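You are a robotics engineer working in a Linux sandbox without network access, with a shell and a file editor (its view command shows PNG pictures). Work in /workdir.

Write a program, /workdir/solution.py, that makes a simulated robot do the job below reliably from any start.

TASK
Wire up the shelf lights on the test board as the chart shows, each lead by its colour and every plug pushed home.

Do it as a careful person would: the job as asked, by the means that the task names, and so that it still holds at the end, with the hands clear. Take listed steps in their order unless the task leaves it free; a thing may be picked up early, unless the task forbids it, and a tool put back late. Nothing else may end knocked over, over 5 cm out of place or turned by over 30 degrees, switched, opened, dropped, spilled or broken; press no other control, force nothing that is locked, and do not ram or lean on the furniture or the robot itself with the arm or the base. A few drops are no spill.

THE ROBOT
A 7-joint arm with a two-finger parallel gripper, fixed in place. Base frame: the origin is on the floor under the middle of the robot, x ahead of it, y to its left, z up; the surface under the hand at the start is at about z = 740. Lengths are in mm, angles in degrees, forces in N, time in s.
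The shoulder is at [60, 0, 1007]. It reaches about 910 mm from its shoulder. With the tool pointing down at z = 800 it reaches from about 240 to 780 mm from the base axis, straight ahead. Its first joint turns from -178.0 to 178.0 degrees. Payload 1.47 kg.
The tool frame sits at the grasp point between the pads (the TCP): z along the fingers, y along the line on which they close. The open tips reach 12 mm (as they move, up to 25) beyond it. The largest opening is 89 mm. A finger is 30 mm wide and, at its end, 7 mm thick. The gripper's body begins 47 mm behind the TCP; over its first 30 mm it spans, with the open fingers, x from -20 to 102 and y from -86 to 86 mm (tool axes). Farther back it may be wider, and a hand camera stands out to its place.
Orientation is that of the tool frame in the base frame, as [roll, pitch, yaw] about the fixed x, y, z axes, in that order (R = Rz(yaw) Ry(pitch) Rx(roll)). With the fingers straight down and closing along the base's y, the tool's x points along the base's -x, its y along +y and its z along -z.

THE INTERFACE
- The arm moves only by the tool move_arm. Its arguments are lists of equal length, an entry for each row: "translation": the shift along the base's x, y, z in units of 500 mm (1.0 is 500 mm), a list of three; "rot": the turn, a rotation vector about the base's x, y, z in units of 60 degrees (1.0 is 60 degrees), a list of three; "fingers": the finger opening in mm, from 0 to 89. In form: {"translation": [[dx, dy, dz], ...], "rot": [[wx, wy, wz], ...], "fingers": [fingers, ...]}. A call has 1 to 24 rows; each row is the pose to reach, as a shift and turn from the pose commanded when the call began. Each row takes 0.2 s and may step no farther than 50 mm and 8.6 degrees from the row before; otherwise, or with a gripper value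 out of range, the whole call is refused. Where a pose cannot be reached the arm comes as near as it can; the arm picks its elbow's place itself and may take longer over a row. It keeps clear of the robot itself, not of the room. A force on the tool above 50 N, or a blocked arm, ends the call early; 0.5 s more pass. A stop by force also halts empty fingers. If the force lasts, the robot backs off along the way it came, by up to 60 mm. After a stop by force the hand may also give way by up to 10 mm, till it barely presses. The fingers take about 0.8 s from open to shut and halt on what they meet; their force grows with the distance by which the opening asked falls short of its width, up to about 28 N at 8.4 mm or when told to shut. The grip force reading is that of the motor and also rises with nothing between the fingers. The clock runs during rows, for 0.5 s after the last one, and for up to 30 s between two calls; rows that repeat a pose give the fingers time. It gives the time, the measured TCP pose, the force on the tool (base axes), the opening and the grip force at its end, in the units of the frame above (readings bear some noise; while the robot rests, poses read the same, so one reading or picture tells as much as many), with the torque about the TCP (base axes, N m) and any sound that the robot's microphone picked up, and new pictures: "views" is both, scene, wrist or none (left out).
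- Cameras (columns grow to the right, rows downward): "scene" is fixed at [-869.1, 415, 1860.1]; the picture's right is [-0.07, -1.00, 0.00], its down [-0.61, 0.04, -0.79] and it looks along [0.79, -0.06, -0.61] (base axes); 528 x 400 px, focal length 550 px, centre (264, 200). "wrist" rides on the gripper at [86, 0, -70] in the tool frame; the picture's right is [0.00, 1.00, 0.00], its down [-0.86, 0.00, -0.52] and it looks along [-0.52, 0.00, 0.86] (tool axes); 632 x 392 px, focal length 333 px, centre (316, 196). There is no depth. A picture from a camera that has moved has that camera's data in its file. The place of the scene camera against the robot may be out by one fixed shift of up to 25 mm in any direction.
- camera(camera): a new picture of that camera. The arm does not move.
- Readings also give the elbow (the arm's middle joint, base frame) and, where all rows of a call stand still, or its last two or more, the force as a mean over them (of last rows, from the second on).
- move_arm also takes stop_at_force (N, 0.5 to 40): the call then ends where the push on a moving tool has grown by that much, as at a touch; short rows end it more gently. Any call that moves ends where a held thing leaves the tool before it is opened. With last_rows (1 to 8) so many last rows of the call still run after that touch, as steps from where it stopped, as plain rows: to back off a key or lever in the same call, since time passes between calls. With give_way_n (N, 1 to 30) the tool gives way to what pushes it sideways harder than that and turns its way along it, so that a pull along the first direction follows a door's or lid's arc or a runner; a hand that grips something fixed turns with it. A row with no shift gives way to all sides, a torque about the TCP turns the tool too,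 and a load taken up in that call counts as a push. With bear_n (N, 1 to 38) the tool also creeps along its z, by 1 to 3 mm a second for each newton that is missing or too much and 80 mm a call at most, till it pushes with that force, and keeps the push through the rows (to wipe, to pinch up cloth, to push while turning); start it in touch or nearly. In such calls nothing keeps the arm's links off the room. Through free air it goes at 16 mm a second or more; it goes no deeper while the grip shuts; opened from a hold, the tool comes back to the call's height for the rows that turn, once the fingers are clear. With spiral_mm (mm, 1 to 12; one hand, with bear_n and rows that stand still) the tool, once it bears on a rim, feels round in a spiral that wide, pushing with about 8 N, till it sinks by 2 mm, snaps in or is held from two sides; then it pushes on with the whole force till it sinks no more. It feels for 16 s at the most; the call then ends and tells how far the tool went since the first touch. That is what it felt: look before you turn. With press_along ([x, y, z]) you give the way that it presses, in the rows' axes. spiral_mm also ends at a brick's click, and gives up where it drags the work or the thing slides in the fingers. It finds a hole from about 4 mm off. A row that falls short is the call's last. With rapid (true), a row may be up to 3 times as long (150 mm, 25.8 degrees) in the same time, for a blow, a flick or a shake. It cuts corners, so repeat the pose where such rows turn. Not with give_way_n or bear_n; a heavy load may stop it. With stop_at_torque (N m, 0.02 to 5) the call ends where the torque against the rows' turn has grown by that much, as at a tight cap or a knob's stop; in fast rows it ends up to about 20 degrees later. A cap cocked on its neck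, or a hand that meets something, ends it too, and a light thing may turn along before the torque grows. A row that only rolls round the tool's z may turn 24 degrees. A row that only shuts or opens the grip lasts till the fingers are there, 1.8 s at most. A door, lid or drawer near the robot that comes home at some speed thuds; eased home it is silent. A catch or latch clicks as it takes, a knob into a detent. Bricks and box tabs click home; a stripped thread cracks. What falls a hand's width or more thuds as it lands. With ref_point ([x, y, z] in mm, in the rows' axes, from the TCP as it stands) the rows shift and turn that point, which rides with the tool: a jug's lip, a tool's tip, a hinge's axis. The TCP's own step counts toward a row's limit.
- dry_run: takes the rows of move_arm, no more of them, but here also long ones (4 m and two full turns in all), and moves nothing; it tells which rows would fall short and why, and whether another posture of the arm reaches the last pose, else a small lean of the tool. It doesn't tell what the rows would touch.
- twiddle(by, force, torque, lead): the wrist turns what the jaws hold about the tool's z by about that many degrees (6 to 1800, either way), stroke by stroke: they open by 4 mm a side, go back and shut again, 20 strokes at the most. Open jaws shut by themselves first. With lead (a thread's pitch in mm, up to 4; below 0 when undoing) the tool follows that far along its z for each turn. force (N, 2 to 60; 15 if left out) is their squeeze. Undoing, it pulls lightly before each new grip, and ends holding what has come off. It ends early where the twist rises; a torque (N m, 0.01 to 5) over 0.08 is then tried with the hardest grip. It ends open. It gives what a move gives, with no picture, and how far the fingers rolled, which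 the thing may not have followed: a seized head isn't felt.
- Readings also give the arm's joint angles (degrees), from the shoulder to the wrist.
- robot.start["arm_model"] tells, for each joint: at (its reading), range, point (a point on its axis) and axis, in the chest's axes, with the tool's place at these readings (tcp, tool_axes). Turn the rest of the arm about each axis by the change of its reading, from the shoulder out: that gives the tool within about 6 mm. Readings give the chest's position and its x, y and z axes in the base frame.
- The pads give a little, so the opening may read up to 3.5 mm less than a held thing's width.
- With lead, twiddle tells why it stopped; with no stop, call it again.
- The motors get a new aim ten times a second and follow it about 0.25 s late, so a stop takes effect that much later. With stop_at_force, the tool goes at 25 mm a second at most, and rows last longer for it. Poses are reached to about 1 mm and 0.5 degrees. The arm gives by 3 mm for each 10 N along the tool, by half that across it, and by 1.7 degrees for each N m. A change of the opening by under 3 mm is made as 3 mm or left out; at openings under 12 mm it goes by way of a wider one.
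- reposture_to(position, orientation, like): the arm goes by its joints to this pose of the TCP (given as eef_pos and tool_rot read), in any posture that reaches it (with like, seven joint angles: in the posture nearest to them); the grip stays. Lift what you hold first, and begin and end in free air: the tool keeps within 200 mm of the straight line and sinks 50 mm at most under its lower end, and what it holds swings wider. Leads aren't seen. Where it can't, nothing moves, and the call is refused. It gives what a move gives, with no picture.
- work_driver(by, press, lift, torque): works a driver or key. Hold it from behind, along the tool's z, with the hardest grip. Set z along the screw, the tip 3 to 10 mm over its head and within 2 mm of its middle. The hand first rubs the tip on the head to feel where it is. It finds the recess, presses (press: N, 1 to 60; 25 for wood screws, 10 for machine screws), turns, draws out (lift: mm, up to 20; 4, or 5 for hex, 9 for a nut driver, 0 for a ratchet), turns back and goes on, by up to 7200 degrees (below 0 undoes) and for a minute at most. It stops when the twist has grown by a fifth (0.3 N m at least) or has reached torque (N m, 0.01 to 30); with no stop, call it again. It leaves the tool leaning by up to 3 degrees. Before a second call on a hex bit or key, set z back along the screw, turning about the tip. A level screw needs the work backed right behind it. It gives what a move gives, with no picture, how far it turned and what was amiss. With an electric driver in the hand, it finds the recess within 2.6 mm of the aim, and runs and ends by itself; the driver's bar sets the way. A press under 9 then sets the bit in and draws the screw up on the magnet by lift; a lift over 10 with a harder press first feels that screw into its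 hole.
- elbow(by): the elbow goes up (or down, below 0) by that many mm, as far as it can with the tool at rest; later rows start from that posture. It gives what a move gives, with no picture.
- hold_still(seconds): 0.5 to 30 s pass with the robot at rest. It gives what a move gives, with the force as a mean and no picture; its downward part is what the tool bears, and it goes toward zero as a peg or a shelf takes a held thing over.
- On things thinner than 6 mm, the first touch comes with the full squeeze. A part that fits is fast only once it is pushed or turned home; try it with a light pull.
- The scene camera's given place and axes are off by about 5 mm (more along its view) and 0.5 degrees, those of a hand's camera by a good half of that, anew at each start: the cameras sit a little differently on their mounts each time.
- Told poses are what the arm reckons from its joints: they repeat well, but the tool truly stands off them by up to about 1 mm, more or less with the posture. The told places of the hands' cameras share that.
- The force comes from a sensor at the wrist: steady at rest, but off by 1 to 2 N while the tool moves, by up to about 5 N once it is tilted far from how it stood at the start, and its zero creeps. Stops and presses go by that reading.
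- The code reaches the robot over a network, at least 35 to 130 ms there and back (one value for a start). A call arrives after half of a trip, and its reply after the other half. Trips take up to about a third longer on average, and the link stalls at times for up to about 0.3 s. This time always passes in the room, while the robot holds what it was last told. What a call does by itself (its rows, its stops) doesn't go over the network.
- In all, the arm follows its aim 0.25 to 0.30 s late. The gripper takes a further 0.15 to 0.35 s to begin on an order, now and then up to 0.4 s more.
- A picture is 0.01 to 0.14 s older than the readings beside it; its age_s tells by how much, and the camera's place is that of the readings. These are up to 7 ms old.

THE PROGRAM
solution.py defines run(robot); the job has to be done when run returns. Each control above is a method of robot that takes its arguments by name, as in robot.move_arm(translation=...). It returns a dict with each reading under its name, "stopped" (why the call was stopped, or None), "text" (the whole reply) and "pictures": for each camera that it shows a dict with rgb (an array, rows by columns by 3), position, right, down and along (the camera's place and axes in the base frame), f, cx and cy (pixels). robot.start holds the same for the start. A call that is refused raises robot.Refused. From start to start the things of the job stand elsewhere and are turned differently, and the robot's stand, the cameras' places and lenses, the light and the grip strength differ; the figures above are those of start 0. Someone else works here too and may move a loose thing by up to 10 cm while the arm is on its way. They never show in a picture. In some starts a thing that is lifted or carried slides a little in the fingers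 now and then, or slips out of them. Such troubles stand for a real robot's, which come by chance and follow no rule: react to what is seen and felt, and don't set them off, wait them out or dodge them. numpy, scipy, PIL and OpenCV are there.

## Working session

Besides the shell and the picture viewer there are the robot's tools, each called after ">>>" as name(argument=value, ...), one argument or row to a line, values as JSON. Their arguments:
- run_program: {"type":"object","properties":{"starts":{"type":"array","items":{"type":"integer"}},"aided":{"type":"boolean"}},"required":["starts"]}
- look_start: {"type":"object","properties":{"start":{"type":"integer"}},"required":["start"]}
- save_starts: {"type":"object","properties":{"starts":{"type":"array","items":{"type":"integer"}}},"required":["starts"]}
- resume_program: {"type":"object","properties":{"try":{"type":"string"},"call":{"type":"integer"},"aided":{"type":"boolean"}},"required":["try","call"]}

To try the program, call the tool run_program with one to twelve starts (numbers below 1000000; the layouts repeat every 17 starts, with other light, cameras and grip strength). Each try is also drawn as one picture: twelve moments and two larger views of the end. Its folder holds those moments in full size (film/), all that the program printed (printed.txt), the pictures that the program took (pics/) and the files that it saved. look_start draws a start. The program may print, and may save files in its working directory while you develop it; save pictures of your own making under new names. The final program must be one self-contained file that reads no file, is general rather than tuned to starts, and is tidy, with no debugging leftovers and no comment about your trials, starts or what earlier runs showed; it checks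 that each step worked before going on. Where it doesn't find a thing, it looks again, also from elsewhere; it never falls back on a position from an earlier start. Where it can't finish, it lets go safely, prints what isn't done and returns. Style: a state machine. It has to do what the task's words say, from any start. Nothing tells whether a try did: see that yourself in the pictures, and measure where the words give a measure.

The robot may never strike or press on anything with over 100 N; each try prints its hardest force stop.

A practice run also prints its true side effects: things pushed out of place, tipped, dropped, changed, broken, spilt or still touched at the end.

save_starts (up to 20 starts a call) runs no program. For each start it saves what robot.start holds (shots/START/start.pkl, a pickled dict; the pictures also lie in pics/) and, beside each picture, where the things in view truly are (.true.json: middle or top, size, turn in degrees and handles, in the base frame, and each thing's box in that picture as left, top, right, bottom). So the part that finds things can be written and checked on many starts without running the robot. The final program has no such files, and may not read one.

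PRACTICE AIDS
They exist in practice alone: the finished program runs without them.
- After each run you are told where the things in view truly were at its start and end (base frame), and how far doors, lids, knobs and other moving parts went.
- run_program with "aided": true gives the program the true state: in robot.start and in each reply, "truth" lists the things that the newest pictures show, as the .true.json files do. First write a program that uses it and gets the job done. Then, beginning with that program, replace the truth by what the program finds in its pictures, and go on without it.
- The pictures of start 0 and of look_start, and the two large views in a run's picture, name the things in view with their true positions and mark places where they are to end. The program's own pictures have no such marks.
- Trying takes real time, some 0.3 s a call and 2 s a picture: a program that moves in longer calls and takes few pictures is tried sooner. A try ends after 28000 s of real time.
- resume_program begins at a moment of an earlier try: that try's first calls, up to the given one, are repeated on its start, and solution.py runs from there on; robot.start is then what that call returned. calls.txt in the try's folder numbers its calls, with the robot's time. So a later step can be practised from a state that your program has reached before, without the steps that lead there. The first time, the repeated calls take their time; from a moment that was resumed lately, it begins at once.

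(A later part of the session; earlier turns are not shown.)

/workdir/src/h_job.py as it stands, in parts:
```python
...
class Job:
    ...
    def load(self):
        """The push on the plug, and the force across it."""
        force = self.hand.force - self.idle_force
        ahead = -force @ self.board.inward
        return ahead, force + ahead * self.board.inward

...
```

View /workdir/tmp/a.png

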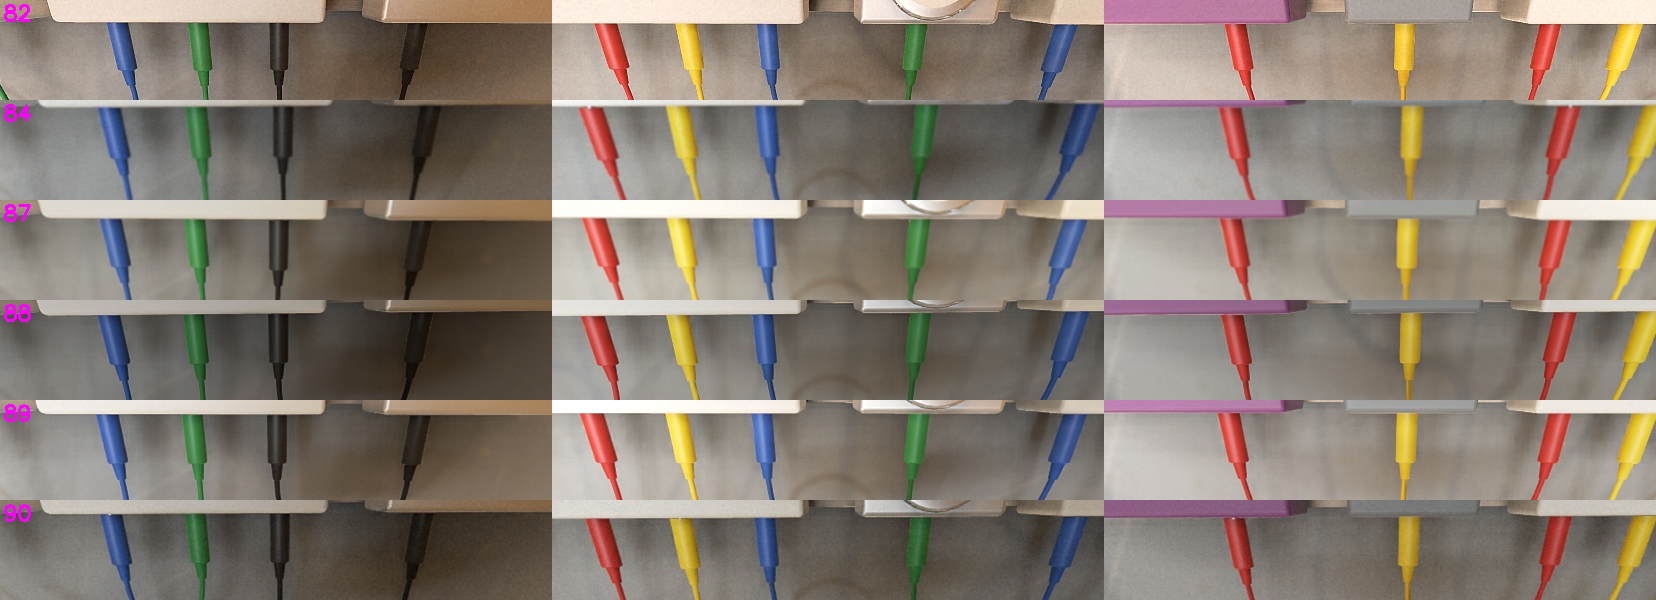

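```bash
cd /workdir; ls runs/019_start82 runs/019_start82/pics | tail -30; cat runs/019_start82/printed.txt
```

```text
562_wrist.json
562_wrist.png
564_wrist.json
564_wrist.png
566_wrist.json
566_wrist.png
569_wrist.json
569_wrist.png
575_wrist.json
575_wrist.png
578_wrist.json
578_wrist.png
605_wrist.json
605_wrist.png
607_wrist.json
607_wrist.png
609_wrist.json
609_wrist.png
611_wrist.json
611_wrist.png
616_wrist.json
616_wrist.png
619_wrist.json
619_wrist.png
644_wrist.json
644_wrist.png
647_wrist.json
647_wrist.png
650_wrist.json
650_wrist.png
10 of 10 plugs are home.
```

```bash
cd /workdir && ls runs/019_start90 runs/019_start84; ls tmp | head -100; python - <<'E'
import glob,numpy as np,cv2
from PIL import Image
rows=[]
for run in ['019_start84','019_start90','019_start88']:
    f=sorted(glob.glob(f'/workdir/runs/{run}/pics/*wrist*.png'))[-3:]
    for p in f:
        im=np.asarray(Image.open(p).convert('RGB'))[0:60,50:-20]
        im=cv2.resize(im,None,fx=3,fy=2.2,interpolation=cv2.INTER_CUBIC)
        cv2.putText(im,run[9:],(3,20),0,.7,(255,0,255),2);rows.append(im)
Image.fromarray(np.vstack(rows)).save('/workdir/tmp/a.png')
E
```

```text
runs/019_start84:
calls.txt
film
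film.png
pics
printed.txt
solution.py

runs/019_start90:
calls.txt
film
film.png
pics
printed.txt
solution.py
a.png
b.png
calls.py
crop.py
ct.py
ct2.py
ct3.py
ct4.py
e1.py
e6.py
e7.py
e8.py
ed.py
exp.py
final1.py
final2.py
findboard.txt
geo.py
grid.py
h1.py
h2.py
h3.py
h4.py
hd.py
he.py
he2.py
he3.py
held.pkl
held.py
hs.py
last.py
lift.py
load.py
miss.py
mos.py
plan.py
s.sh
s0.png
s1.png
slide.py
t1.py
t2.py
t3.py
t4.py
t5.py
t6.py
t7.py
tr.py
v5_dev.py
v6b_dev.py
v7_dev.py
v8_dev.py
v9_dev.py
vis.py
w0.png
w1.png
```

View /workdir/tmp/a.png

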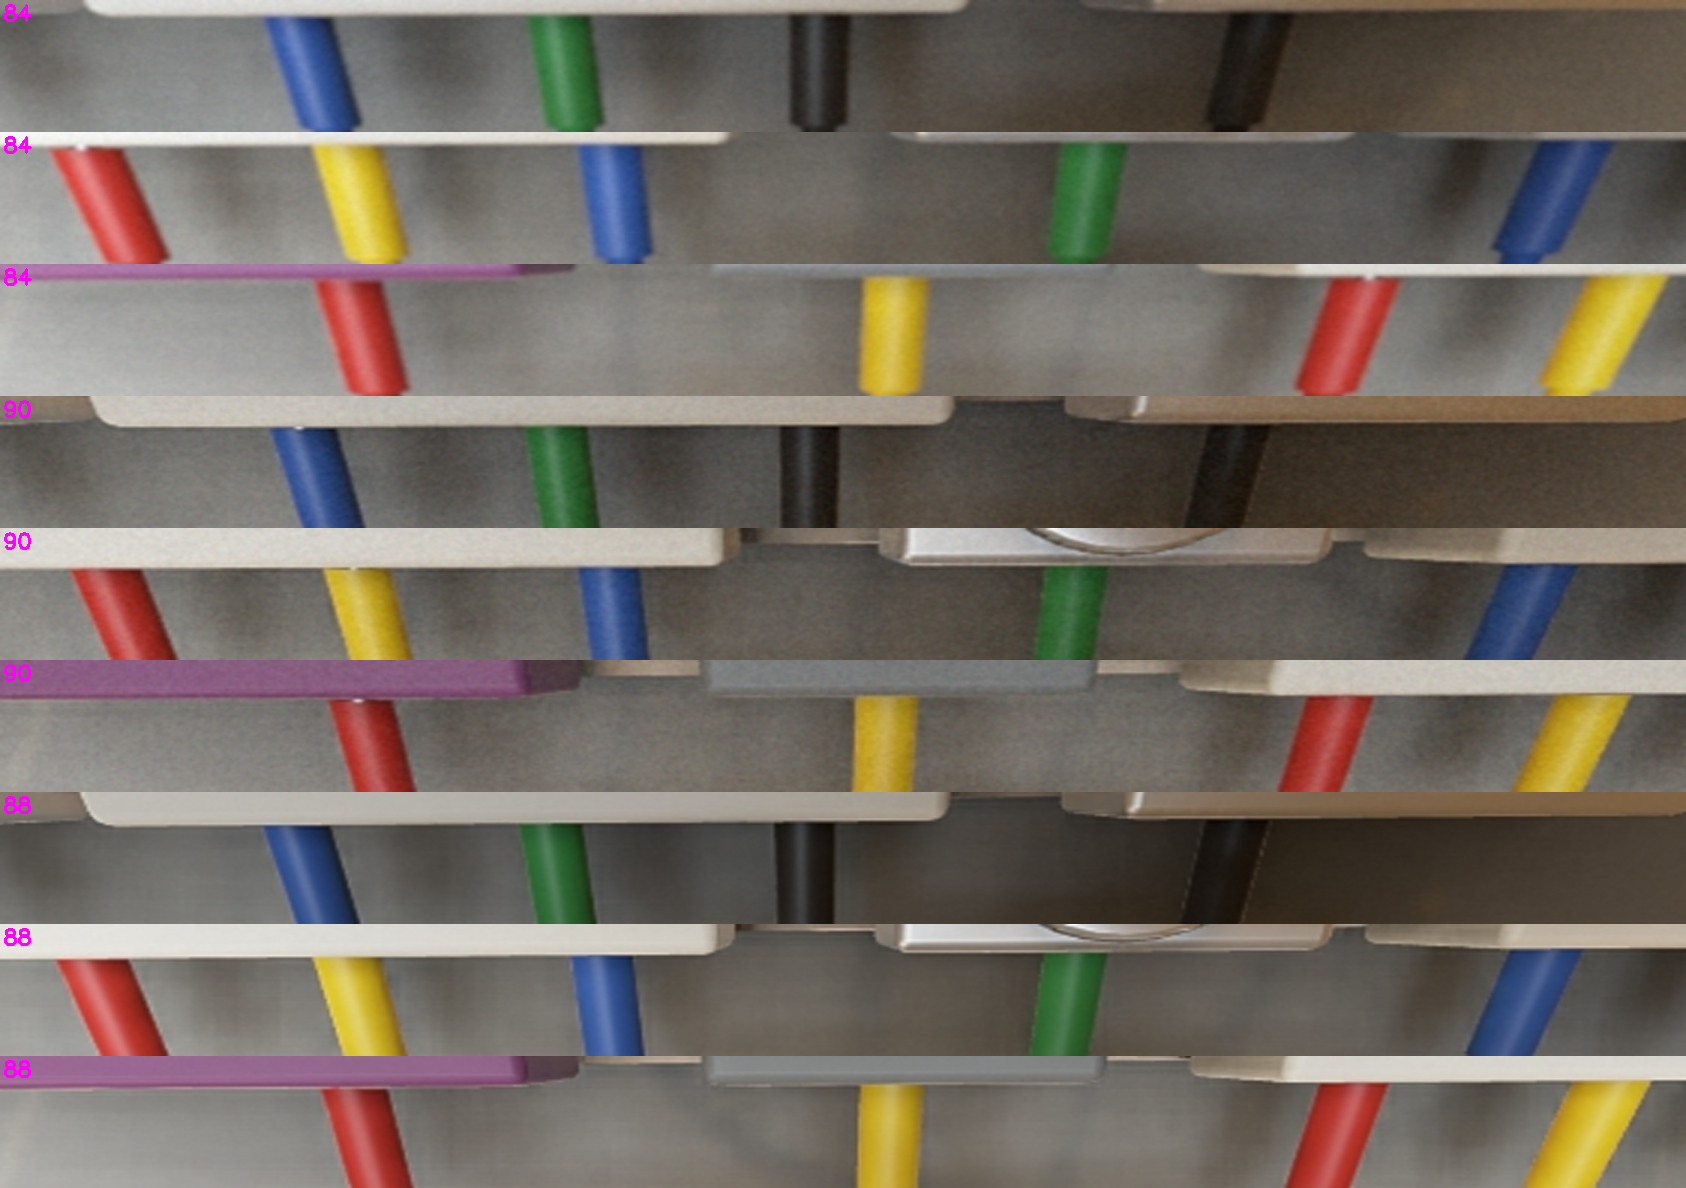

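```bash
cd /workdir && head -5 runs/019_start90/calls.txt | cut -c1-300; for r in runs/019_start*; do echo $r $(grep -ci snap $r/calls.txt) $(wc -l < $r/calls.txt) $(tail -1 $r/calls.txt | cut -c1-80); done; grep -n "^def \|^class \|    def " solution.py | cut -c1-120
```

```text
1 1.0 s move_arm
2 2.6 s reposture_to
3 2.7 s camera
4 4.5 s move_arm
5 4.6 s camera
runs/019_start80 0 524 524 955.9 s camera
runs/019_start81 0 527 527 990.9 s camera
runs/019_start82 0 595 595 1142.2 s camera
runs/019_start83 0 506 506 920.0 s camera
runs/019_start84 0 579 579 1066.7 s camera
runs/019_start85 0 497 497 883.1 s camera
runs/019_start86 0 591 591 1134.1 s camera
runs/019_start87 0 538 538 1057.2 s camera
runs/019_start88 0 554 554 973.2 s camera
runs/019_start89 0 532 532 914.4 s camera
runs/019_start90 0 614 614 1136.9 s camera
runs/019_start91 0 453 453 765.7 s camera
74:def heading(angle):
80:def angle_of(vector):
84:def wrap(angle):
88:def unit(vector):
92:def turn_about(axis, angle):
96:def rotation_vector(matrix):
100:def tool_axes(yaw, pitch=0.0, roll=0.0):
107:def measured_pose(reading):
112:def steps(reach, step):
116:def ramp(value, low, high):
124:class View:
127:    def __init__(self, reading, mount):
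139:    def set_mount(self, mount):
144:    def project(self, points):
148:    def rays(self, pixels):
152:    def on_level(self, pixels, height):
156:    def sample(self, image, points):
165:    def clear(self):
179:    def balanced(self):
188:    def darkness(self):
193:    def colours(self):
209:    def tint(self):
214:    def cords(self):
220:    def _ground(self, light, width):
227:class Hand:
230:    def __init__(self, robot):
240:    def adopt_measured_pose(self):
244:    def measured(self):
248:    def width(self):
252:    def force(self):
255:    def bearing(self, point):
258:    def _wrist(self, place, axes):
263:    def excess_reach(self, place, axes):
267:    def within_reach(self, place, axes, spare=15.0):
274:    def _swing(self, place, axes):
282:    def move(self, place=None, axes=None, opening=None, step=40.0, settle=0, look=False,
312:    def _astray(self):
319:    def aim(self, place, axes, **options):
329:    def _easy_posture(self, place, axes):
342:    def travel(self, place, axes):
359:    def _note(self, reading):
366:    def view(self):
372:    def look_from(self, place, axes):
382:class Board:
391:    def inward(self):
395:    def left(self):
399:    def table(self):
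403:    def middle(self):
407:    def half_width(self):
410:    def point(self, offset, gap, height):
415:    def socket(self, index):
418:    def offset(self, points):
421:    def gap(self, points):
425:def brassiness(rgb):
431:def dark_spots(view):
442:def centre_of_hole(view, point, yaw):
455:def find_rings(view, height, yaws):
482:def group_offsets(offsets):
488:def rough_board(sightings, height):
509:def adjust_board(board, sightings):
514:    def errors(values):
527:def table_depth(board, views):
544:def strongest_peaks(image, count, apart):
554:def read_chart(view, board):
562:    def marks(match):
592:class Plug:
601:    def axis(self):
605:    def tail(self):
609:    def pinch(self):
613:    def outline(self):
617:    def cord_yaw(self, link):
622:def plug_scores(view, colour, centres, axes, seated=False):
630:    def values(image, alongs, asides):
634:    def edge(inside, outside):
638:    def sides(alongs, inner, outer):
641:    def end(along, asides, way):
666:def best_poses(view, plug, turns, shifts, sides, count=1, seated=False):
676:def find_plugs(view, colour, board, expected=()):
695:def seated_plug(view, colour, board, index):
701:def distinct(plugs):
703:    def same(plug, other):
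715:class Held:
720:    def points(self, view, along, aside, below):
725:    def ends(self, view, shift=0.0):
733:def held_colour(view, held):
740:def held_shifts(view, held, colour):
756:def held_pose(view, held, front, rear):
761:    def changed(change):
766:    def misfit(change):
777:class Scene:
783:    def __init__(self, board, views):
800:    def at(self, image, points):
804:    def as_on_table(self, point):
809:    def others(self, colour):
813:    def room(self, taken, plugs):
822:    def contacts(self):
834:    def bare_spot(self, near, plugs=()):
842:    def follow_cord(self, plug, links=46):
859:    def crossings(self, plug):
866:    def cord_within(self, image, centre, yaw, alongs, asides):
872:    def beside(self, centre, yaw):
877:    def across(self, colour, centre, yaw):
881:    def over(self, plug, first, last):
887:def without_specks(mask):
892:def resample(path, parts):
903:class Move:
912:def upright_axes(hand, point, yaw, pitch=0.0):
918:def grasp_pose(hand, point, yaw, tips, pitch=0.0):
930:class Planner:
935:    def __init__(self, hand, board, chart):
946:    def update(self, scene):
956:    def plugs(self, colour):
961:    def lead(self, colour):
965:    def sockets(self, colour):
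968:    def free_sockets(self, colour):
971:    def begun(self, colour):
974:    def missing(self, colour):
978:    def entangled(self, colour):
981:    def covered(self, colour):
985:    def threaded(self, plug):
989:    def hemmed_in(self, colour):
997:    def in_the_way(self, colour):
1009:        def is_swept(plug):
1016:    def room_for_fingers(self, point, yaw):
1027:    def crowded(self, plug):
1035:    def can_take(self, plug):
1039:    def free_links(self, plug):
1041:        def is_free(point, yaw):
1051:    def can_slide(self, colour):
1055:    def needs_lifting(self, colour):
1063:    def trouble(self, colour):
1071:    def next_move(self):
1086:    def awkwardness(self, plug):
1091:    def partner(self, plug):
1094:    def slack(self, plug, socket):
1099:    def detour(self, plug, socket):
1109:    def plugging_move(self, colour):
1116:    def handiest(self, colour):
1122:    def lifting_move(self, colour):
1135:    def clearing_move(self, colour):
1149:    def relaying_move(self, colour):
1164:    def dragging_move(self, plug):
1174:    def stirring_move(self):
1188:    def room_at(self, spots, colour, aheads, plugs=()):
1195:    def hard_to_reach(self, spots):
1198:    def parking_spot(self, plug, start, at_least=0.0):
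1209:        def lane(end):
1233:class State(Enum):
1254:class Job:
1257:    def __init__(self, robot):
1271:    def run(self):
1281:    def after_refusal(self, state):
1292:    def outward_gaze(self, place, wanted):
1298:    def look_at_sockets(self, offset, skew=None):
1310:    def look_down(self, offset, gap=75.0, height=200.0):
1314:    def find_board(self):
1334:    def find_sockets(self):
1361:    def feel_table(self):
1384:    def read_chart(self):
1399:    def plug_in_socket(self, index, views):
1412:    def is_home(self, plug):
1415:    def check_sockets(self, views):
1427:    def loose_plugs(self, view, colour, expected=()):
1435:    def take_stock(self, scene, views):
1437:        def merit(plug):
1452:    def survey(self):
1479:    def setback(self, reason, state=State.RELEASE):
1485:    def blocked(self, point):
1490:    def look_closely(self, point, yaw):
1500:    def approach(self):
1512:    def lower_fingers(self, point, yaw, tips, pitch=0.0):
1525:    def close_on(self, point, axis):
1532:    def holds_anything(self):
1535:    def holds_plug(self):
1538:    def grip_plug(self):
1556:    def onward(self):
1559:    def grip_cord(self):
1576:    def unplug(self):
1593:    def park(self):
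1608:    def pose_at_socket(self, gap, rise=0.0):
1620:    def held_centre(self):
1624:    def put_back(self, reason):
1632:    def slipped(self):
1638:    def withdraw(self, reason):
1647:    def pose_aloft(self, offset, gap, height):
1658:    def haul(self, poses):
1669:    def pose_above(self):
1675:    def lift_out(self):
1693:    def carry(self):
1697:    def check_grip(self):
1726:    def clicked(self):
1729:    def depth_left(self):
1733:    def load(self):
1739:    def nudge(self, ahead, give=0.8):
1747:    def push(self, most, done, give=0.8):
1753:    def ease_off(self):
1758:    def push_home(self, most, give=0.8):
1769:    def insert(self):
1771:        def entered():
1794:    def shove(self):
1807:    def release(self):
1822:    def finish(self):
1834:def run(robot):
```

```bash
cd /workdir && sed -n 1,72p solution.py && sed -n 1230,1835p solution.py
```

```text
"""Wire up the shelf lights on the test board as the chart shows.

The robot finds the row of sockets and reads the chart. Then, time after time,
it looks over the table and either moves a lead out of the way, or takes a plug
and pushes it into its socket until it clicks. It ends when every plug has
clicked and is seen to be home. The state machine is the class Job.

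Lengths are in mm, angles in degrees, forces in N.
"""
import itertools
from collections import Counter
from dataclasses import dataclass
from enum import Enum, auto
from functools import cached_property

import cv2
import numpy as np
from scipy.ndimage import map_coordinates
from scipy.optimize import least_squares
from scipy.spatial import Delaunay
from scipy.spatial.transform import Rotation

COLOURS = ("red", "yellow", "blue", "green", "black")
SHADED_COLOURS = ((0.85, 0.15, 0.1), (0.9, 0.55, 0.05), (0.3, 0.5, 0.8), (0.3, 0.8, 0.25), (0.55, 0.5, 0.45))
SOCKET_COUNT = 2 * len(COLOURS)
UP = np.array([0.0, 0.0, 1.0])

# Sizes of the parts.
TABLE_GUESS = 740.0     # only to aim the first looks
SOCKET_HEIGHT = 44.0    # above the table
PLUG_RADIUS = 6.0
BODY_HALF = 13.5        # the plug's body reaches this far from its middle
PLUG_HALF = 24.3        # the pin ends this far ahead, the strain relief behind
PIN_RADIUS = 2.75
CORD_RADIUS = 1.8
LEAD_LENGTH = 410.0     # from the middle of one plug to the tip of the other, as it hangs
HANG_BACK = 60.0        # the cord hangs this far behind a level plug
SEATED_GAP = 13.5       # from the face to the middle of a plug that is home
ENTERED_GAP = 21.0      # the same, once the pin is surely in the hole

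# Sizes of the arm and the hand.
UPPER_ARM = 297.7
FOREARM = 351.1
ARM_SPAN = 640.0        # shoulder to wrist, nearly stretched
SHOULDER_ZERO = 10.2    # the upper arm's lean when joint 2 reads zero
ELBOW_ZERO = 22.9       # what joint 4 reads when the arm is straight
WRIST_OFFSET = 76.0
TOOL_LENGTH = 247.0     # wrist to TCP
FINGER_REACH = 25.0     # tips of nearly shut fingers beyond the TCP
FINGER_HALF = 15.0
FINGER_THICK = 7.0
WRIST_RANGE = 165.0
STIFFNESS = 3.5         # N for each mm that the arm gives, at most
CAMERA_AHEAD = 86.0
CAMERA_ABOVE = 70.0
WIDE_OPEN = 88.0

NARROW = 21.0           # opening that passes round a plug
LOW_TIPS = 1.3          # finger tips above the table, to take a plug
HIGH_TIPS = 4.2         # the same where a cord lies beside it
PINCH_BACK = 6.0        # the fingers hold a plug this far behind its middle
LOOP_DEPTH = 185.0      # a plugged lead lies within this distance of the faces
PARKING_MARGIN = 65.0   # from a parked plug to the table's edge
TUG = 6.0               # a cord that pulls this hard is caught
MOST_MOVES = 60
MOST_PARKINGS = 3       # of one lead
PLUG_MATCH = 0.45       # least outline score of a plug


# --------------------------------------------------------------------------
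# Geometry
# --------------------------------------------------------------------------
# The job
# --------------------------------------------------------------------------

class State(Enum):
    FIND_BOARD = auto()
    FIND_SOCKETS = auto()
    FEEL_TABLE = auto()
    READ_CHART = auto()
    SURVEY = auto()
    APPROACH = auto()
    GRIP_PLUG = auto()
    GRIP_CORD = auto()
    UNPLUG = auto()
    PARK = auto()
    LIFT_OUT = auto()
    CARRY = auto()
    CHECK_GRIP = auto()
    INSERT = auto()
    SHOVE = auto()
    RELEASE = auto()
    FINISH = auto()
    END = auto()


class Job:
    """The state machine. Each state is the method of its name and returns the next state."""

    def __init__(self, robot):
        self.hand = Hand(robot)
        self.visits = Counter()
        self.board = None
        self.sightings = []     # of each socket's ring
        self.planner = None
        self.move = None
        self.held = None        # the held plug or cord, in the tool's axes
        self.idle_force = None  # what the wrist reads with the plug free in front of its socket
        self.misses = 0         # pushes without a click
        self.tried = set()      # sockets that a plug was pushed into
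        self.lodged = None      # the move that takes out a plug which is stuck half way
        self.phantoms = []      # sightings of plugs that a closer look did not bear out

    def run(self):
        state = State.FIND_BOARD
        while state is not State.END:
            self.visits[state] += 1
            try:
                state = getattr(self, state.name.lower())()
            except self.hand.robot.Refused as refusal:
                print(f"A move was refused: {refusal}")
                state = self.after_refusal(state)

    def after_refusal(self, state):
        """The state to go on with if the robot has refused a move in this one."""
        self.hand.adopt_measured_pose()
        if self.planner is None or state is State.RELEASE or self.visits[State.SURVEY] > MOST_MOVES:
            return State.FINISH
        if state in (State.LIFT_OUT, State.CARRY, State.CHECK_GRIP):
            return self.put_back("the arm could not carry it on")
        return State.RELEASE

    # ---- Looking at the board ----

    def outward_gaze(self, place, wanted):
        """A way to look from the robot's side, as near to the wanted one as the last joint allows."""
        bearing = self.hand.bearing(place)
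        off = wrap(wanted - bearing)
        return bearing + np.copysign(max(abs(off), 25.0), off)

    def look_at_sockets(self, offset, skew=None):
        hand, board = self.hand, self.board
        again = self.visits[State.FIND_SOCKETS] - 1
        camera = board.point(offset, 135.0 + 15.0 * again, board.height + 170.0 - 10.0 * again)
        if skew is None:
            gaze = self.outward_gaze(camera + CAMERA_AHEAD * board.inward, board.yaw)
        else:
            gaze = hand.bearing(camera) + skew
        view = hand.look_from(camera + CAMERA_AHEAD * heading(gaze) - CAMERA_ABOVE * UP,
                              tool_axes(gaze + 180.0))
        return [(view, pixel) for pixel in find_rings(view, board.height, [board.yaw])]

    def look_down(self, offset, gap=75.0, height=200.0):
        board = self.board
        return self.hand.look_from(board.point(offset, gap, board.table + height), tool_axes(board.yaw))

    def find_board(self):
        """Sweep round until a row of sockets shows."""
        hand = self.hand
        if self.visits[State.FIND_BOARD] > 3:
            return State.FINISH
        radius = (400.0, 470.0, 340.0)[self.visits[State.FIND_BOARD] - 1]
        height = TABLE_GUESS + SOCKET_HEIGHT
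        side = np.sign(hand.reading["joint angles"][6])
        first = hand.bearing(hand.place)
        seen = []
        for bearing in sorted(steps(90.0, 30.0) + first % 30.0, key=lambda bearing: abs(bearing - first)):
            place = hand.shoulder + radius * heading(bearing)
            place[2] = TABLE_GUESS + 290.0
            view = hand.look_from(place, tool_axes(bearing + side * 30.0 + 180.0))
            seen += [(view, pixel) for pixel in find_rings(view, height, bearing + steps(60.0, 30.0))]
            self.board, self.sightings = rough_board(seen, height)
            if len(self.sightings) >= 4:
                return State.FIND_SOCKETS
        return State.FIND_BOARD

    def find_sockets(self):
        """Follow the row to both ends, then look at it from two sides to learn how the camera sits."""
        hand, height = self.hand, self.board.height
        earlier = [sighting for group in self.sightings for sighting in group]
        stations, seen = [], []
        while len(stations) < 8:
            offsets = self.board.offsets
            wanted = [*offsets, *(offsets[1:] + offsets[:-1]) / 2.0]
            if len(offsets) < SOCKET_COUNT:
                wanted += [offsets[0] + 70.0, offsets[-1] - 70.0]
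            wanted = [offset for offset in wanted if all(abs(offset - done) > 105.0 for done in stations)]
            if not wanted:
                break
            stations.append(min(wanted, key=lambda offset: abs(offset - self.board.offset(hand.place))))
            seen += self.look_at_sockets(stations[-1])
            self.board, _ = rough_board(earlier + seen, height)
        side = np.sign(hand.reading["joint angles"][6])
        ahead = np.clip(self.board.offset(hand.shoulder), offsets[-1] + 150.0, offsets[0] - 150.0)
        for way in (side, -side):
            seen += self.look_at_sockets(ahead - way * 70.0, way * 65.0)
        self.board, self.sightings = rough_board(earlier + seen, height)
        if len(self.sightings) == SOCKET_COUNT:
            self.board, hand.mount, error = adjust_board(self.board, self.sightings)
            if error < 0.6:
                return State.FEEL_TABLE
        return State.FIND_SOCKETS if self.visits[State.FIND_SOCKETS] < 3 else State.FINISH

    def feel_table(self):
        """Touch a bare spot of the table: the pictures don't tell heights well enough."""
        hand, board = self.hand, self.board
        offset = board.middle + 100.0 * (self.visits[State.FEEL_TABLE] - 1)
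        view = self.look_down(offset)
        scene = Scene(board, [view])
        heights = []
        for aside in (-50.0, 50.0):
            spot = scene.bare_spot(board.point(offset + aside, 120.0, board.table))
            hand.move(spot + 110.0 * UP, opening=NARROW)
            hand.move(spot + (FINGER_REACH + 14.0) * UP, settle=1)
            if not hand.move(spot + (FINGER_REACH - 14.0) * UP, step=2.0, stop_at_force=4.0):
                heights.append(hand.measured[0][2] - FINGER_REACH)
            hand.move(spot + 110.0 * UP)
        hand.move(spot + 200.0 * UP)
        if len(heights) < 2 or np.ptp(heights) > 1.2:
            return State.FEEL_TABLE if self.visits[State.FEEL_TABLE] < 3 else State.FINISH
        board.height = np.mean(heights) + SOCKET_HEIGHT
        self.board, hand.mount, _ = adjust_board(board, self.sightings)
        view.set_mount(hand.mount)
        self.board.depth = table_depth(self.board, [view])
        return State.READ_CHART

    def read_chart(self):
        """Look at the chart behind the board, from other places if need be."""
        board = self.board
        for aside, gap, height in ((0.0, 70.0, 350.0), (70.0, 90.0, 330.0), (-70.0, 90.0, 330.0),
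                                   (0.0, 130.0, 380.0), (150.0, 70.0, 350.0), (-150.0, 70.0, 350.0)):
            place = board.point(board.middle + aside, gap, board.table + height)
            view = self.hand.look_from(place, tool_axes(self.outward_gaze(place, board.yaw) + 180.0, -30.0))
            chart = read_chart(view, board)
            if chart:
                self.planner = Planner(self.hand, board, chart)
                return State.SURVEY
        return State.FINISH

    # ---- Looking at the leads ----

    def plug_in_socket(self, index, views):
        """The plug that shows in this socket, or None. Unless it is plainly home, it gets closer looks."""
        board, colour = self.board, self.planner.chart[index]
        view = min(views, key=lambda view: np.linalg.norm(view.place - board.socket(index)))
        plugs = [seated_plug(view, colour, board, index)]
        for aside in (0.0, 45.0, -45.0):
            if index in self.planner.seated and self.is_home(plugs[-1]):
                return plugs[-1]
            view = self.look_down(board.offsets[index] + aside, 85.0, 160.0)
            plugs.append(seated_plug(view, colour, board, index))
        plugs.sort(key=lambda plug: plug.score)
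        return plugs[-1] if plugs[1].score > 0.3 else None

    def is_home(self, plug):
        return plug.score > 0.55 and abs(self.board.gap(plug.centre) - SEATED_GAP) < 3.2

    def check_sockets(self, views):
        """Make sure that the plugs which have clicked are still home, and find any that is stuck half way."""
        self.lodged = None
        for index in sorted(self.tried):
            plug = self.plug_in_socket(index, views)
            if plug is None or not self.is_home(plug):
                self.planner.seated.discard(index)
            if plug is None:
                self.tried.remove(index)
            elif index not in self.planner.seated:
                self.lodged = Move(plug, socket=index)

    def loose_plugs(self, view, colour, expected=()):
        board = self.board
        plugged = [view.on_level(view.project(board.socket(index) - SEATED_GAP * board.inward),
                                 board.table + PLUG_RADIUS)
                   for index in self.planner.sockets(colour) if index in self.tried]
        return [plug for plug in find_plugs(view, colour, board, expected)
                if all(np.linalg.norm(plug.centre - spot) > 15.0 for spot in plugged)]

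    def take_stock(self, scene, views):
        """Tell the planner of the loose plugs that show in these views."""
        def merit(plug):
            doubts = sum(other.colour == plug.colour and np.linalg.norm(other.centre - plug.centre) < 12.0
                         for other in self.phantoms)
            return plug.score + 0.05 * min(len(plug.cord), 5) - 0.3 * doubts

        scene.plugs = []
        for colour in COLOURS:
            if wanted := len(self.planner.free_sockets(colour)):
                plugs = distinct([plug for view in views for plug in self.loose_plugs(view, colour)])
                for plug in plugs:
                    plug.cord = scene.follow_cord(plug)
                plugs.sort(key=merit, reverse=True)
                scene.plugs += [plug for plug in plugs[:wanted] if merit(plug) > PLUG_MATCH]
        self.planner.update(scene)

    def survey(self):
        """Look over the whole table and choose the next move."""
        board, planner = self.board, self.planner
        way = 1.0 if board.offset(self.hand.place) > board.middle else -1.0
        scene = Scene(board, [self.look_down(board.middle + way * aside) for aside in (245.0, 0.0, -245.0)])
        self.check_sockets(scene.views)
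        if len(planner.seated) == SOCKET_COUNT or self.visits[State.SURVEY] > MOST_MOVES:
            return State.FINISH
        views = list(scene.views)
        self.take_stock(scene, views)
        if self.lodged:
            self.move = self.lodged
            return State.UNPLUG
        for aside in (-380.0, -130.0, 130.0, 380.0):
            if any(planner.missing(colour) for colour in COLOURS):
                gap = 110.0 + 8.0 * (self.visits[State.SURVEY] % 4)
                views.append(self.look_down(board.middle + way * aside, gap))
                self.take_stock(scene, views)
        self.move = planner.next_move() or planner.stirring_move()
        if self.move is None:
            self.phantoms.clear()
            planner.blocked.clear()
            return State.SURVEY
        return State.APPROACH if self.move.link is None else State.GRIP_CORD

    # ---- Taking hold ----

    def setback(self, reason, state=State.RELEASE):
        """Report a failed step and count it against the lead in hand."""
        print(f"Setback with the {self.move.plug.colour} lead: {reason}.")
< truncated lines 325-379 >
...rn abs(self.hand.width - 2.0 * PLUG_RADIUS - 0.4) < 0.9

    def grip_plug(self):
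        """Take the plug by its body; the opening tells whether that worked."""
        hand, plug = self.hand, self.move.plug
        wanted = HIGH_TIPS if self.planner.scene.beside(plug.pinch, plug.yaw) > 4.0 else LOW_TIPS
        tips = self.lower_fingers(plug.pinch, plug.yaw, wanted)
        if HIGH_TIPS + 0.8 < tips < np.inf and self.board.gap(plug.pinch) < CAMERA_AHEAD + 40.0:
            # The camera may have met a tall module; leaning back lifts it.
            hand.move(hand.place + 30.0 * UP)
            tips = self.lower_fingers(plug.pinch, plug.yaw, LOW_TIPS, 8.0)
        if tips > HIGH_TIPS + 0.8:
            return self.blocked(plug.pinch)
        if hand.reading["stopped"]:
            hand.move(hand.place + 0.5 * UP)
        self.close_on(plug.centre, plug.axis)
        if not self.holds_plug():
            return self.blocked(plug.pinch)
        return self.onward() if self.move.landing is None else State.LIFT_OUT

    def onward(self):
        return State.PARK if self.move.socket is None else State.CARRY

    def grip_cord(self):
        """Pinch the cord of a plug that the fingers can't get at."""
        plug, link = self.move.plug, self.move.link
        point, yaw = plug.cord[link], plug.cord_yaw(link)
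        view = self.look_closely(point, yaw)
        across = point + steps(12.0, 0.5)[:, None] * heading(yaw + 90.0)
        patch = across[:, None] + steps(8.0, 2.0)[:, None] * heading(yaw)
        match = view.sample(view.cords[plug.colour], patch).mean(axis=1)
        found = across[np.convolve(match, np.ones(5), "same").argmax()]
        if match.max() < 0.3 or self.lower_fingers(found, yaw, 0.5) > 2.0:
            return self.blocked(point)
        self.close_on(found, heading(yaw))
        if not self.holds_anything() or self.hand.width > 5.0:
            return self.blocked(point)
        self.planner.snagged.discard(plug.colour)
        return self.setback("the plug has to be drawn clear by its cord", State.PARK)

    def unplug(self):
        """Take a plug that is not home, to draw it out and start afresh. It droops in its socket."""
        hand = self.hand
        self.held = Held(np.array([PINCH_BACK + 2.0, 0.0, FINGER_REACH - PLUG_RADIUS - 3.0]), 0.0)
        gap = max(self.board.gap(self.move.plug.centre), SEATED_GAP)
        hand.travel(*self.pose_at_socket(60.0, 120.0))
        hand.move(*self.pose_at_socket(gap, 45.0), opening=NARROW + 4.0, settle=2)
        if not hand.aim(*self.pose_at_socket(gap), stop_at_force=8.0):
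            return self.setback("the fingers could not get round the plug in the socket")
        hand.move(opening=0.0)
        if hand.width < PLUG_RADIUS:
            self.tried.remove(self.move.socket)
            return self.setback("the fingers found no plug in the socket")
        return self.withdraw("the plug was not home")

    # ---- Moving a lead ----

    def park(self):
        """Lay the held plug or cord down on its spot, or short of it if the cord gets tight."""
        hand, move = self.hand, self.move
        axes = tool_axes(self.board.yaw, self.held.pitch) if move.link is None else hand.axes
        place = move.spot - axes @ self.held.centre
        height = max(place[2] + 22.0, hand.place[2])
        start = np.r_[hand.place[:2], height]
        if not (hand.move(start, stop_at_force=TUG)
                and hand.move(np.r_[place[:2], height], axes, stop_at_force=TUG)):
            hand.move(0.8 * hand.place + 0.2 * start)
            self.setback("the cord got tight")
        hand.move(np.r_[hand.place[:2], place[2] + 0.5], step=3.0, stop_at_force=4.0)
        self.planner.blocked.clear()
        return State.RELEASE

    def pose_at_socket(self, gap, rise=0.0):
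        """The pose that holds the plug's middle this far in front of its socket,
        rolled round the plug as far as the reach needs."""
        hand, board = self.hand, self.board
        socket = board.socket(self.move.socket)
        side = np.sign(wrap(hand.bearing(socket) - board.yaw))
        for roll in np.arange(0.0, 40.0):
            axes = turn_about(board.inward, side * roll) @ tool_axes(board.yaw, self.held.pitch)
            if hand.excess_reach(socket - axes @ self.held.centre, axes) < -5.0:
                break
        return socket - gap * board.inward + rise * UP - axes @ self.held.centre, axes

    def held_centre(self):
        place, axes = self.hand.measured
        return place + axes @ self.held.centre

    def put_back(self, reason):
        """Lay the held plug down in front of the board, to take it afresh."""
        board, move = self.board, self.move
        near = board.point(board.offset(move.plug.centre + self.hand.place) / 2.0, 130.0, board.table)
        landed = [] if move.landing is None else [Plug(move.plug.colour, move.landing, board.yaw)]
        self.move = Move(move.plug, spot=self.planner.scene.bare_spot(near, landed) + 4.0 * UP)
        return self.setback(reason, State.PARK)

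    def slipped(self):
        """The plug has moved in the fingers or left them. What they still hold is laid down."""
        if self.holds_anything():
            return self.put_back("the plug slid in the fingers")
        return self.setback("the plug slipped out of the fingers")

    def withdraw(self, reason):
        """Pull the held plug out of its socket and put it back."""
        hand = self.hand
        hand.move(hand.place - 40.0 * self.board.inward, step=2.0, stop_at_force=40.0)
        if hand.reading["stopped"] or not self.holds_anything():
            return self.setback(f"{reason}, and it did not come away with the fingers")
        self.tried.discard(self.move.socket)
        return self.put_back(reason)

    def pose_aloft(self, offset, gap, height):
        """The pose that holds the plug high over the table, leaning outward as far as the reach needs."""
        hand = self.hand
        point = self.board.point(offset, gap, self.board.table + height)
        upright = tool_axes(self.board.yaw, self.held.pitch)
        for lean in np.arange(0.0, 45.0):
            axes = turn_about(heading(hand.bearing(point) - 90.0), lean) @ upright
            if hand.excess_reach(point - axes @ self.held.centre, axes) < -15.0:
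                break
        return point - axes @ self.held.centre, axes

    def haul(self, poses):
        """Take the held plug through these poses. Returns the state to go on with if that fails."""
        for place, axes in poses:
            arrived = self.hand.move(place, axes, step=25.0, stop_at_force=TUG)
            if not self.holds_plug():
                return self.slipped()
            if not arrived:
                self.planner.snagged.add(self.move.plug.colour)
                return self.put_back("the cord got tight")
        return None

    def pose_above(self):
        """The pose that holds the plug above the other leads, turned as it is."""
        hand = self.hand
        rise = max(self.board.height + 18.0 - self.held_centre()[2], 0.0)
        return hand.within_reach(hand.place + rise * UP, hand.axes, 0.0), hand.axes

    def lift_out(self):
        """Lift the whole lead out from among the others. Then set its hanging plug down
        and lay the cord in a bow behind it, so that this plug points toward the board."""
        board, move = self.board, self.move
        middle = self.planner.lead(move.plug.colour).mean(axis=0)
        here = board.offset(middle), np.clip(board.gap(middle) - HANG_BACK, 70.0, 150.0)
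        offset, gap = board.offset(move.landing), board.gap(move.landing) - HANG_BACK - 20.0
        target = board.offset(move.spot) if move.socket is None else board.offsets[move.socket]
        rear = min(gap + 110.0, board.depth - PARKING_MARGIN)
        path = ((*here, 0.5 * LEAD_LENGTH),
                (*here, LEAD_LENGTH + 30.0),
                (offset, gap + 20.0, LEAD_LENGTH + 30.0),
                (offset, gap, LEAD_LENGTH - 25.0),
                (offset, gap + 80.0, LEAD_LENGTH - 90.0),
                ((offset + target) / 2.0, rear, LEAD_LENGTH - 190.0),
                (target, gap + 60.0, LEAD_LENGTH - 300.0))
        return self.haul([self.pose_above(), *(self.pose_aloft(*stop) for stop in path)]) or self.onward()

    def carry(self):
        """Take the plug over the other leads to the front of its socket."""
        return self.haul([self.pose_above(), self.pose_at_socket(55.0, 18.0)]) or State.CHECK_GRIP

    def check_grip(self):
        """See how the plug sits in the fingers. The background may mislead, so a change gets more looks."""
        hand, colour = self.hand, self.move.plug.colour
        shifts = []
        for gap, rise in ((50.0, 0.0), (70.0, 10.0), (45.0, 35.0)):
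            hand.move(*self.pose_at_socket(gap, rise), step=20.0, settle=1, look=True)
            if not self.holds_plug():
                return self.slipped()
            view = hand.view()
            if held_colour(view, self.held) != colour:
                return self.put_back("the held plug shows another colour")
            front, rear = held_shifts(view, self.held, colour)
            if abs(front) < 2.8 and abs(rear - front) < 1.5:
                return State.INSERT
            shifts.append((front, rear))
        held = held_pose(view, self.held, *np.median(shifts, axis=0))
        leeway = 2.0 * self.planner.setbacks[colour]
        sticks_out = held.centre[0] > FINGER_HALF - BODY_HALF + 1.0
        level_enough = -9.0 - leeway < held.pitch - self.held.pitch < min(13.0 + leeway, 18.0)
        looks_agree = np.ptp(shifts, axis=0).max() < 3.0 + leeway
        if not (sticks_out and level_enough and looks_agree):
            self.held.centre = held.centre
            return self.put_back("the plug sits badly in the fingers")
        self.held = held
        hand.move(*self.pose_at_socket(50.0), step=20.0)
        return State.INSERT

    # ---- Plugging in ----

    def clicked(self):
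        return any("snap" in sound for sound in self.hand.sounds)

    def depth_left(self):
        """How far the held plug still is from home."""
        return self.board.gap(self.held_centre()) - SEATED_GAP

    def load(self):
        """The push on the plug, and the force across it."""
        force = self.hand.force - self.idle_force
        ahead = -force @ self.board.inward
        return ahead, force + ahead * self.board.inward

    def nudge(self, ahead, give=0.8):
        """Go this far toward the socket, giving way sideways and keeping the plug level as the arm bends."""
        hand = self.hand
        turn = self.pose_at_socket(0.0)[1] @ hand.measured[1].T
        pin = hand.place + hand.axes @ self.held.centre + PLUG_HALF * self.board.inward
        shift = ahead * self.board.inward + give * self.load()[1] / STIFFNESS
        return hand.move(pin + turn @ (hand.place - pin) + shift, turn @ hand.axes, settle=1)

    def push(self, most, done, give=0.8):
        """Push in by small steps, till done() or with this force."""
        for _ in range(30):
            if done() or self.load()[0] > most or not self.nudge(1.5, give):
                break

    def ease_off(self):
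        for _ in range(5):
            if self.load()[0] > 2.0:
                self.nudge(-1.4 * self.load()[0] / STIFFNESS)

    def push_home(self, most, give=0.8):
        """Push till the plug clicks and sits firmly, or till it slides in the fingers."""
        self.push(most, lambda: self.clicked() or self.depth_left() < -2.0, give)
        if self.clicked():
            self.push(16.0, lambda: self.depth_left() < -3.0)
        self.ease_off()
        if self.clicked():
            self.planner.seated.add(self.move.socket)
            self.planner.blocked.clear()
        return self.clicked()

    def insert(self):
        """Feel the pin into the hole and push it home."""
        def entered():
            return self.depth_left() < ENTERED_GAP - SEATED_GAP

        hand = self.hand
        hand.aim(*self.pose_at_socket(PLUG_HALF + 2.5), step=15.0)
        self.idle_force = hand.force
        self.tried.add(self.move.socket)
        hand.sounds.clear()
        self.push(11.0, entered)
        if not entered() and self.depth_left() > PLUG_HALF - SEATED_GAP - 2.0:
            self.ease_off()
            hand.move(settle=2, bear_n=9.0, spiral_mm=4.0, press_along=self.board.inward.tolist())
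            if not entered():
                return self.withdraw("the pin did not find the hole")
        if not self.holds_plug():
            return self.withdraw("the plug slid in the fingers")
        if self.push_home(27.0):
            return State.RELEASE
        self.misses += 1
        if entered() and self.misses % 2 == 0:
            return State.SHOVE
        return self.withdraw("the plug did not click")

    def shove(self):
        """A tight plug slides in the fingers, so take it by its strain relief and push on its body."""
        hand = self.hand
        hand.move(opening=NARROW - 4.0)
        self.held = Held(np.array([BODY_HALF + FINGER_HALF, 0.0, FINGER_REACH - 7.0]), 0.0)
        hand.aim(*self.pose_at_socket(ENTERED_GAP + 2.0, -3.0), step=10.0)
        hand.move(opening=0.0)
        hand.aim(*self.pose_at_socket(ENTERED_GAP + 2.0))
        holds_relief = self.holds_anything() and hand.width < 9.0
        if holds_relief and self.push_home(38.0, 0.3):
            return State.RELEASE
        return self.setback("the plug did not click under a harder push")

    def release(self):
        """Let go and draw the hand up, clear of the board. A cord that hangs on a finger is shaken off."""
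        hand, board = self.hand, self.board
        hand.move(opening=NARROW)
        hand.move(hand.place - 3.0 * board.inward - 30.0 * hand.axes[:, 2], stop_at_force=15.0)
        low, axes = hand.place + 25.0 * UP, tool_axes(angle_of(hand.axes[:, 0]))
        above = board.point(board.offset(low), max(board.gap(low), 45.0), max(low[2], board.table + 180.0))
        for opening in (60.0, 4.0, WIDE_OPEN):
            if hand.move(hand.within_reach(above, axes), axes, stop_at_force=TUG):
                break
            print("Something has caught on the hand.")
            hand.move(low, stop_at_force=TUG)
            hand.move(opening=opening)
        return State.SURVEY

    def finish(self):
        """The hand is open and high above the table by now; tell how far the job got."""
        if self.planner is None:
            print("Not done: could not make out the board and its chart; no lead is plugged in.")
            return State.END
        for index, colour in enumerate(self.planner.chart):
            if index not in self.planner.seated:
                print(f"Not done: no {colour} plug is home in socket {index + 1} from the left.")
        print(f"{len(self.planner.seated)} of {SOCKET_COUNT} plugs are home.")
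        return State.END


def run(robot):
    Job(robot).run()
```

```bash
cd /workdir && cat > tmp/gap.py <<'E'
# how far the rear shoulder of each plug stands from the line through all of them (last three pictures of a run)
import sys,glob,json,numpy as np,cv2
from PIL import Image
from scipy.ndimage import label
for run in sys.argv[1:]:
    out=[]
    for p in sorted(glob.glob(f'/workdir/runs/{run}/pics/*wrist*.png'))[-3:]:
        im=np.asarray(Image.open(p).convert('RGB')).astype(np.float32)
        c=json.load(open(p[:-4]+'.json'))
        S=4
        im=cv2.resize(cv2.GaussianBlur(im[:100],(0,0),.7),None,fx=S,fy=S,interpolation=cv2.INTER_CUBIC)
        bg=np.median(im[40*S:].reshape(-1,3),axis=0); n=im/bg
        sat=(n.max(2)-n.min(2))/(n.max(2)+1e-3)
        lab,k=label(sat>0.45)
        pts=[]
        for i in range(1,k+1):
            m=lab==i
            w=m.sum(1)
            if m.sum()<500*S*S or w.max()>32*S: continue
            xs=np.nonzero(m.any(0))[0]
            if xs[0]<5 or xs[-1]>im.shape[1]-5: continue
            full=np.median(w[w>0.8*w.max()])
            rows=np.nonzero(w>0.8*full)[0]
            r=rows[-1]; u=np.nonzero(m[r-2*S])[0].mean()
            d=np.array(c['along'])+((u+.5)/S-.5-c['cx'])/c['f']*np.array(c['right'])+((r+.5)/S-.5-c['cy'])/c['f']*np.array(c['down'])
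            P=np.array(c['position']);P=P+d*(784-P[2])/d[2]
            pts.append((P[:2]@np.array(c['right'])[:2],P[:2]@(np.array(c['down'])[:2]/np.linalg.norm(np.array(c['down'])[:2]))))
        pts=np.array(sorted(pts))
        out.append(np.round(pts[:,1]-np.median(pts[:,1]),1).tolist())
    print(run,out)
E
python tmp/gap.py 019_start82 019_start84 019_start87 019_start88 019_start89 019_start90
```

```text
019_start82 [[2.9, -0.8, 0.0], [-0.2, 0.0, -0.2, 1.6, 1.6], [0.4, 0.0, -0.4, -0.0]]
019_start84 [[0.2, -0.2], [1.6, 0.0, -0.5, 0.0, -1.9], [0.3, 0.1, -0.1, -1.4]]
019_start87 [[-0.0, 0.0], [-0.5, 0.0, -0.3, 0.7, 0.5], [-0.6, -0.1, 0.1, 0.6]]
019_start88 [[0.2, -0.2], [1.2, 0.5, 0.0, -0.3, -1.7], [0.9, 0.4, -0.4, -0.7]]
019_start89 [[0.0, -0.0], [0.1, -0.0, -0.1, 1.0, 0.0], [-0.0, 0.0, -0.1, 0.2]]
019_start90 [[0.7, -0.7], [0.6, 0.9, -0.0, -0.0, 0.0], [1.2, 0.0, -0.6, -0.0]]
```

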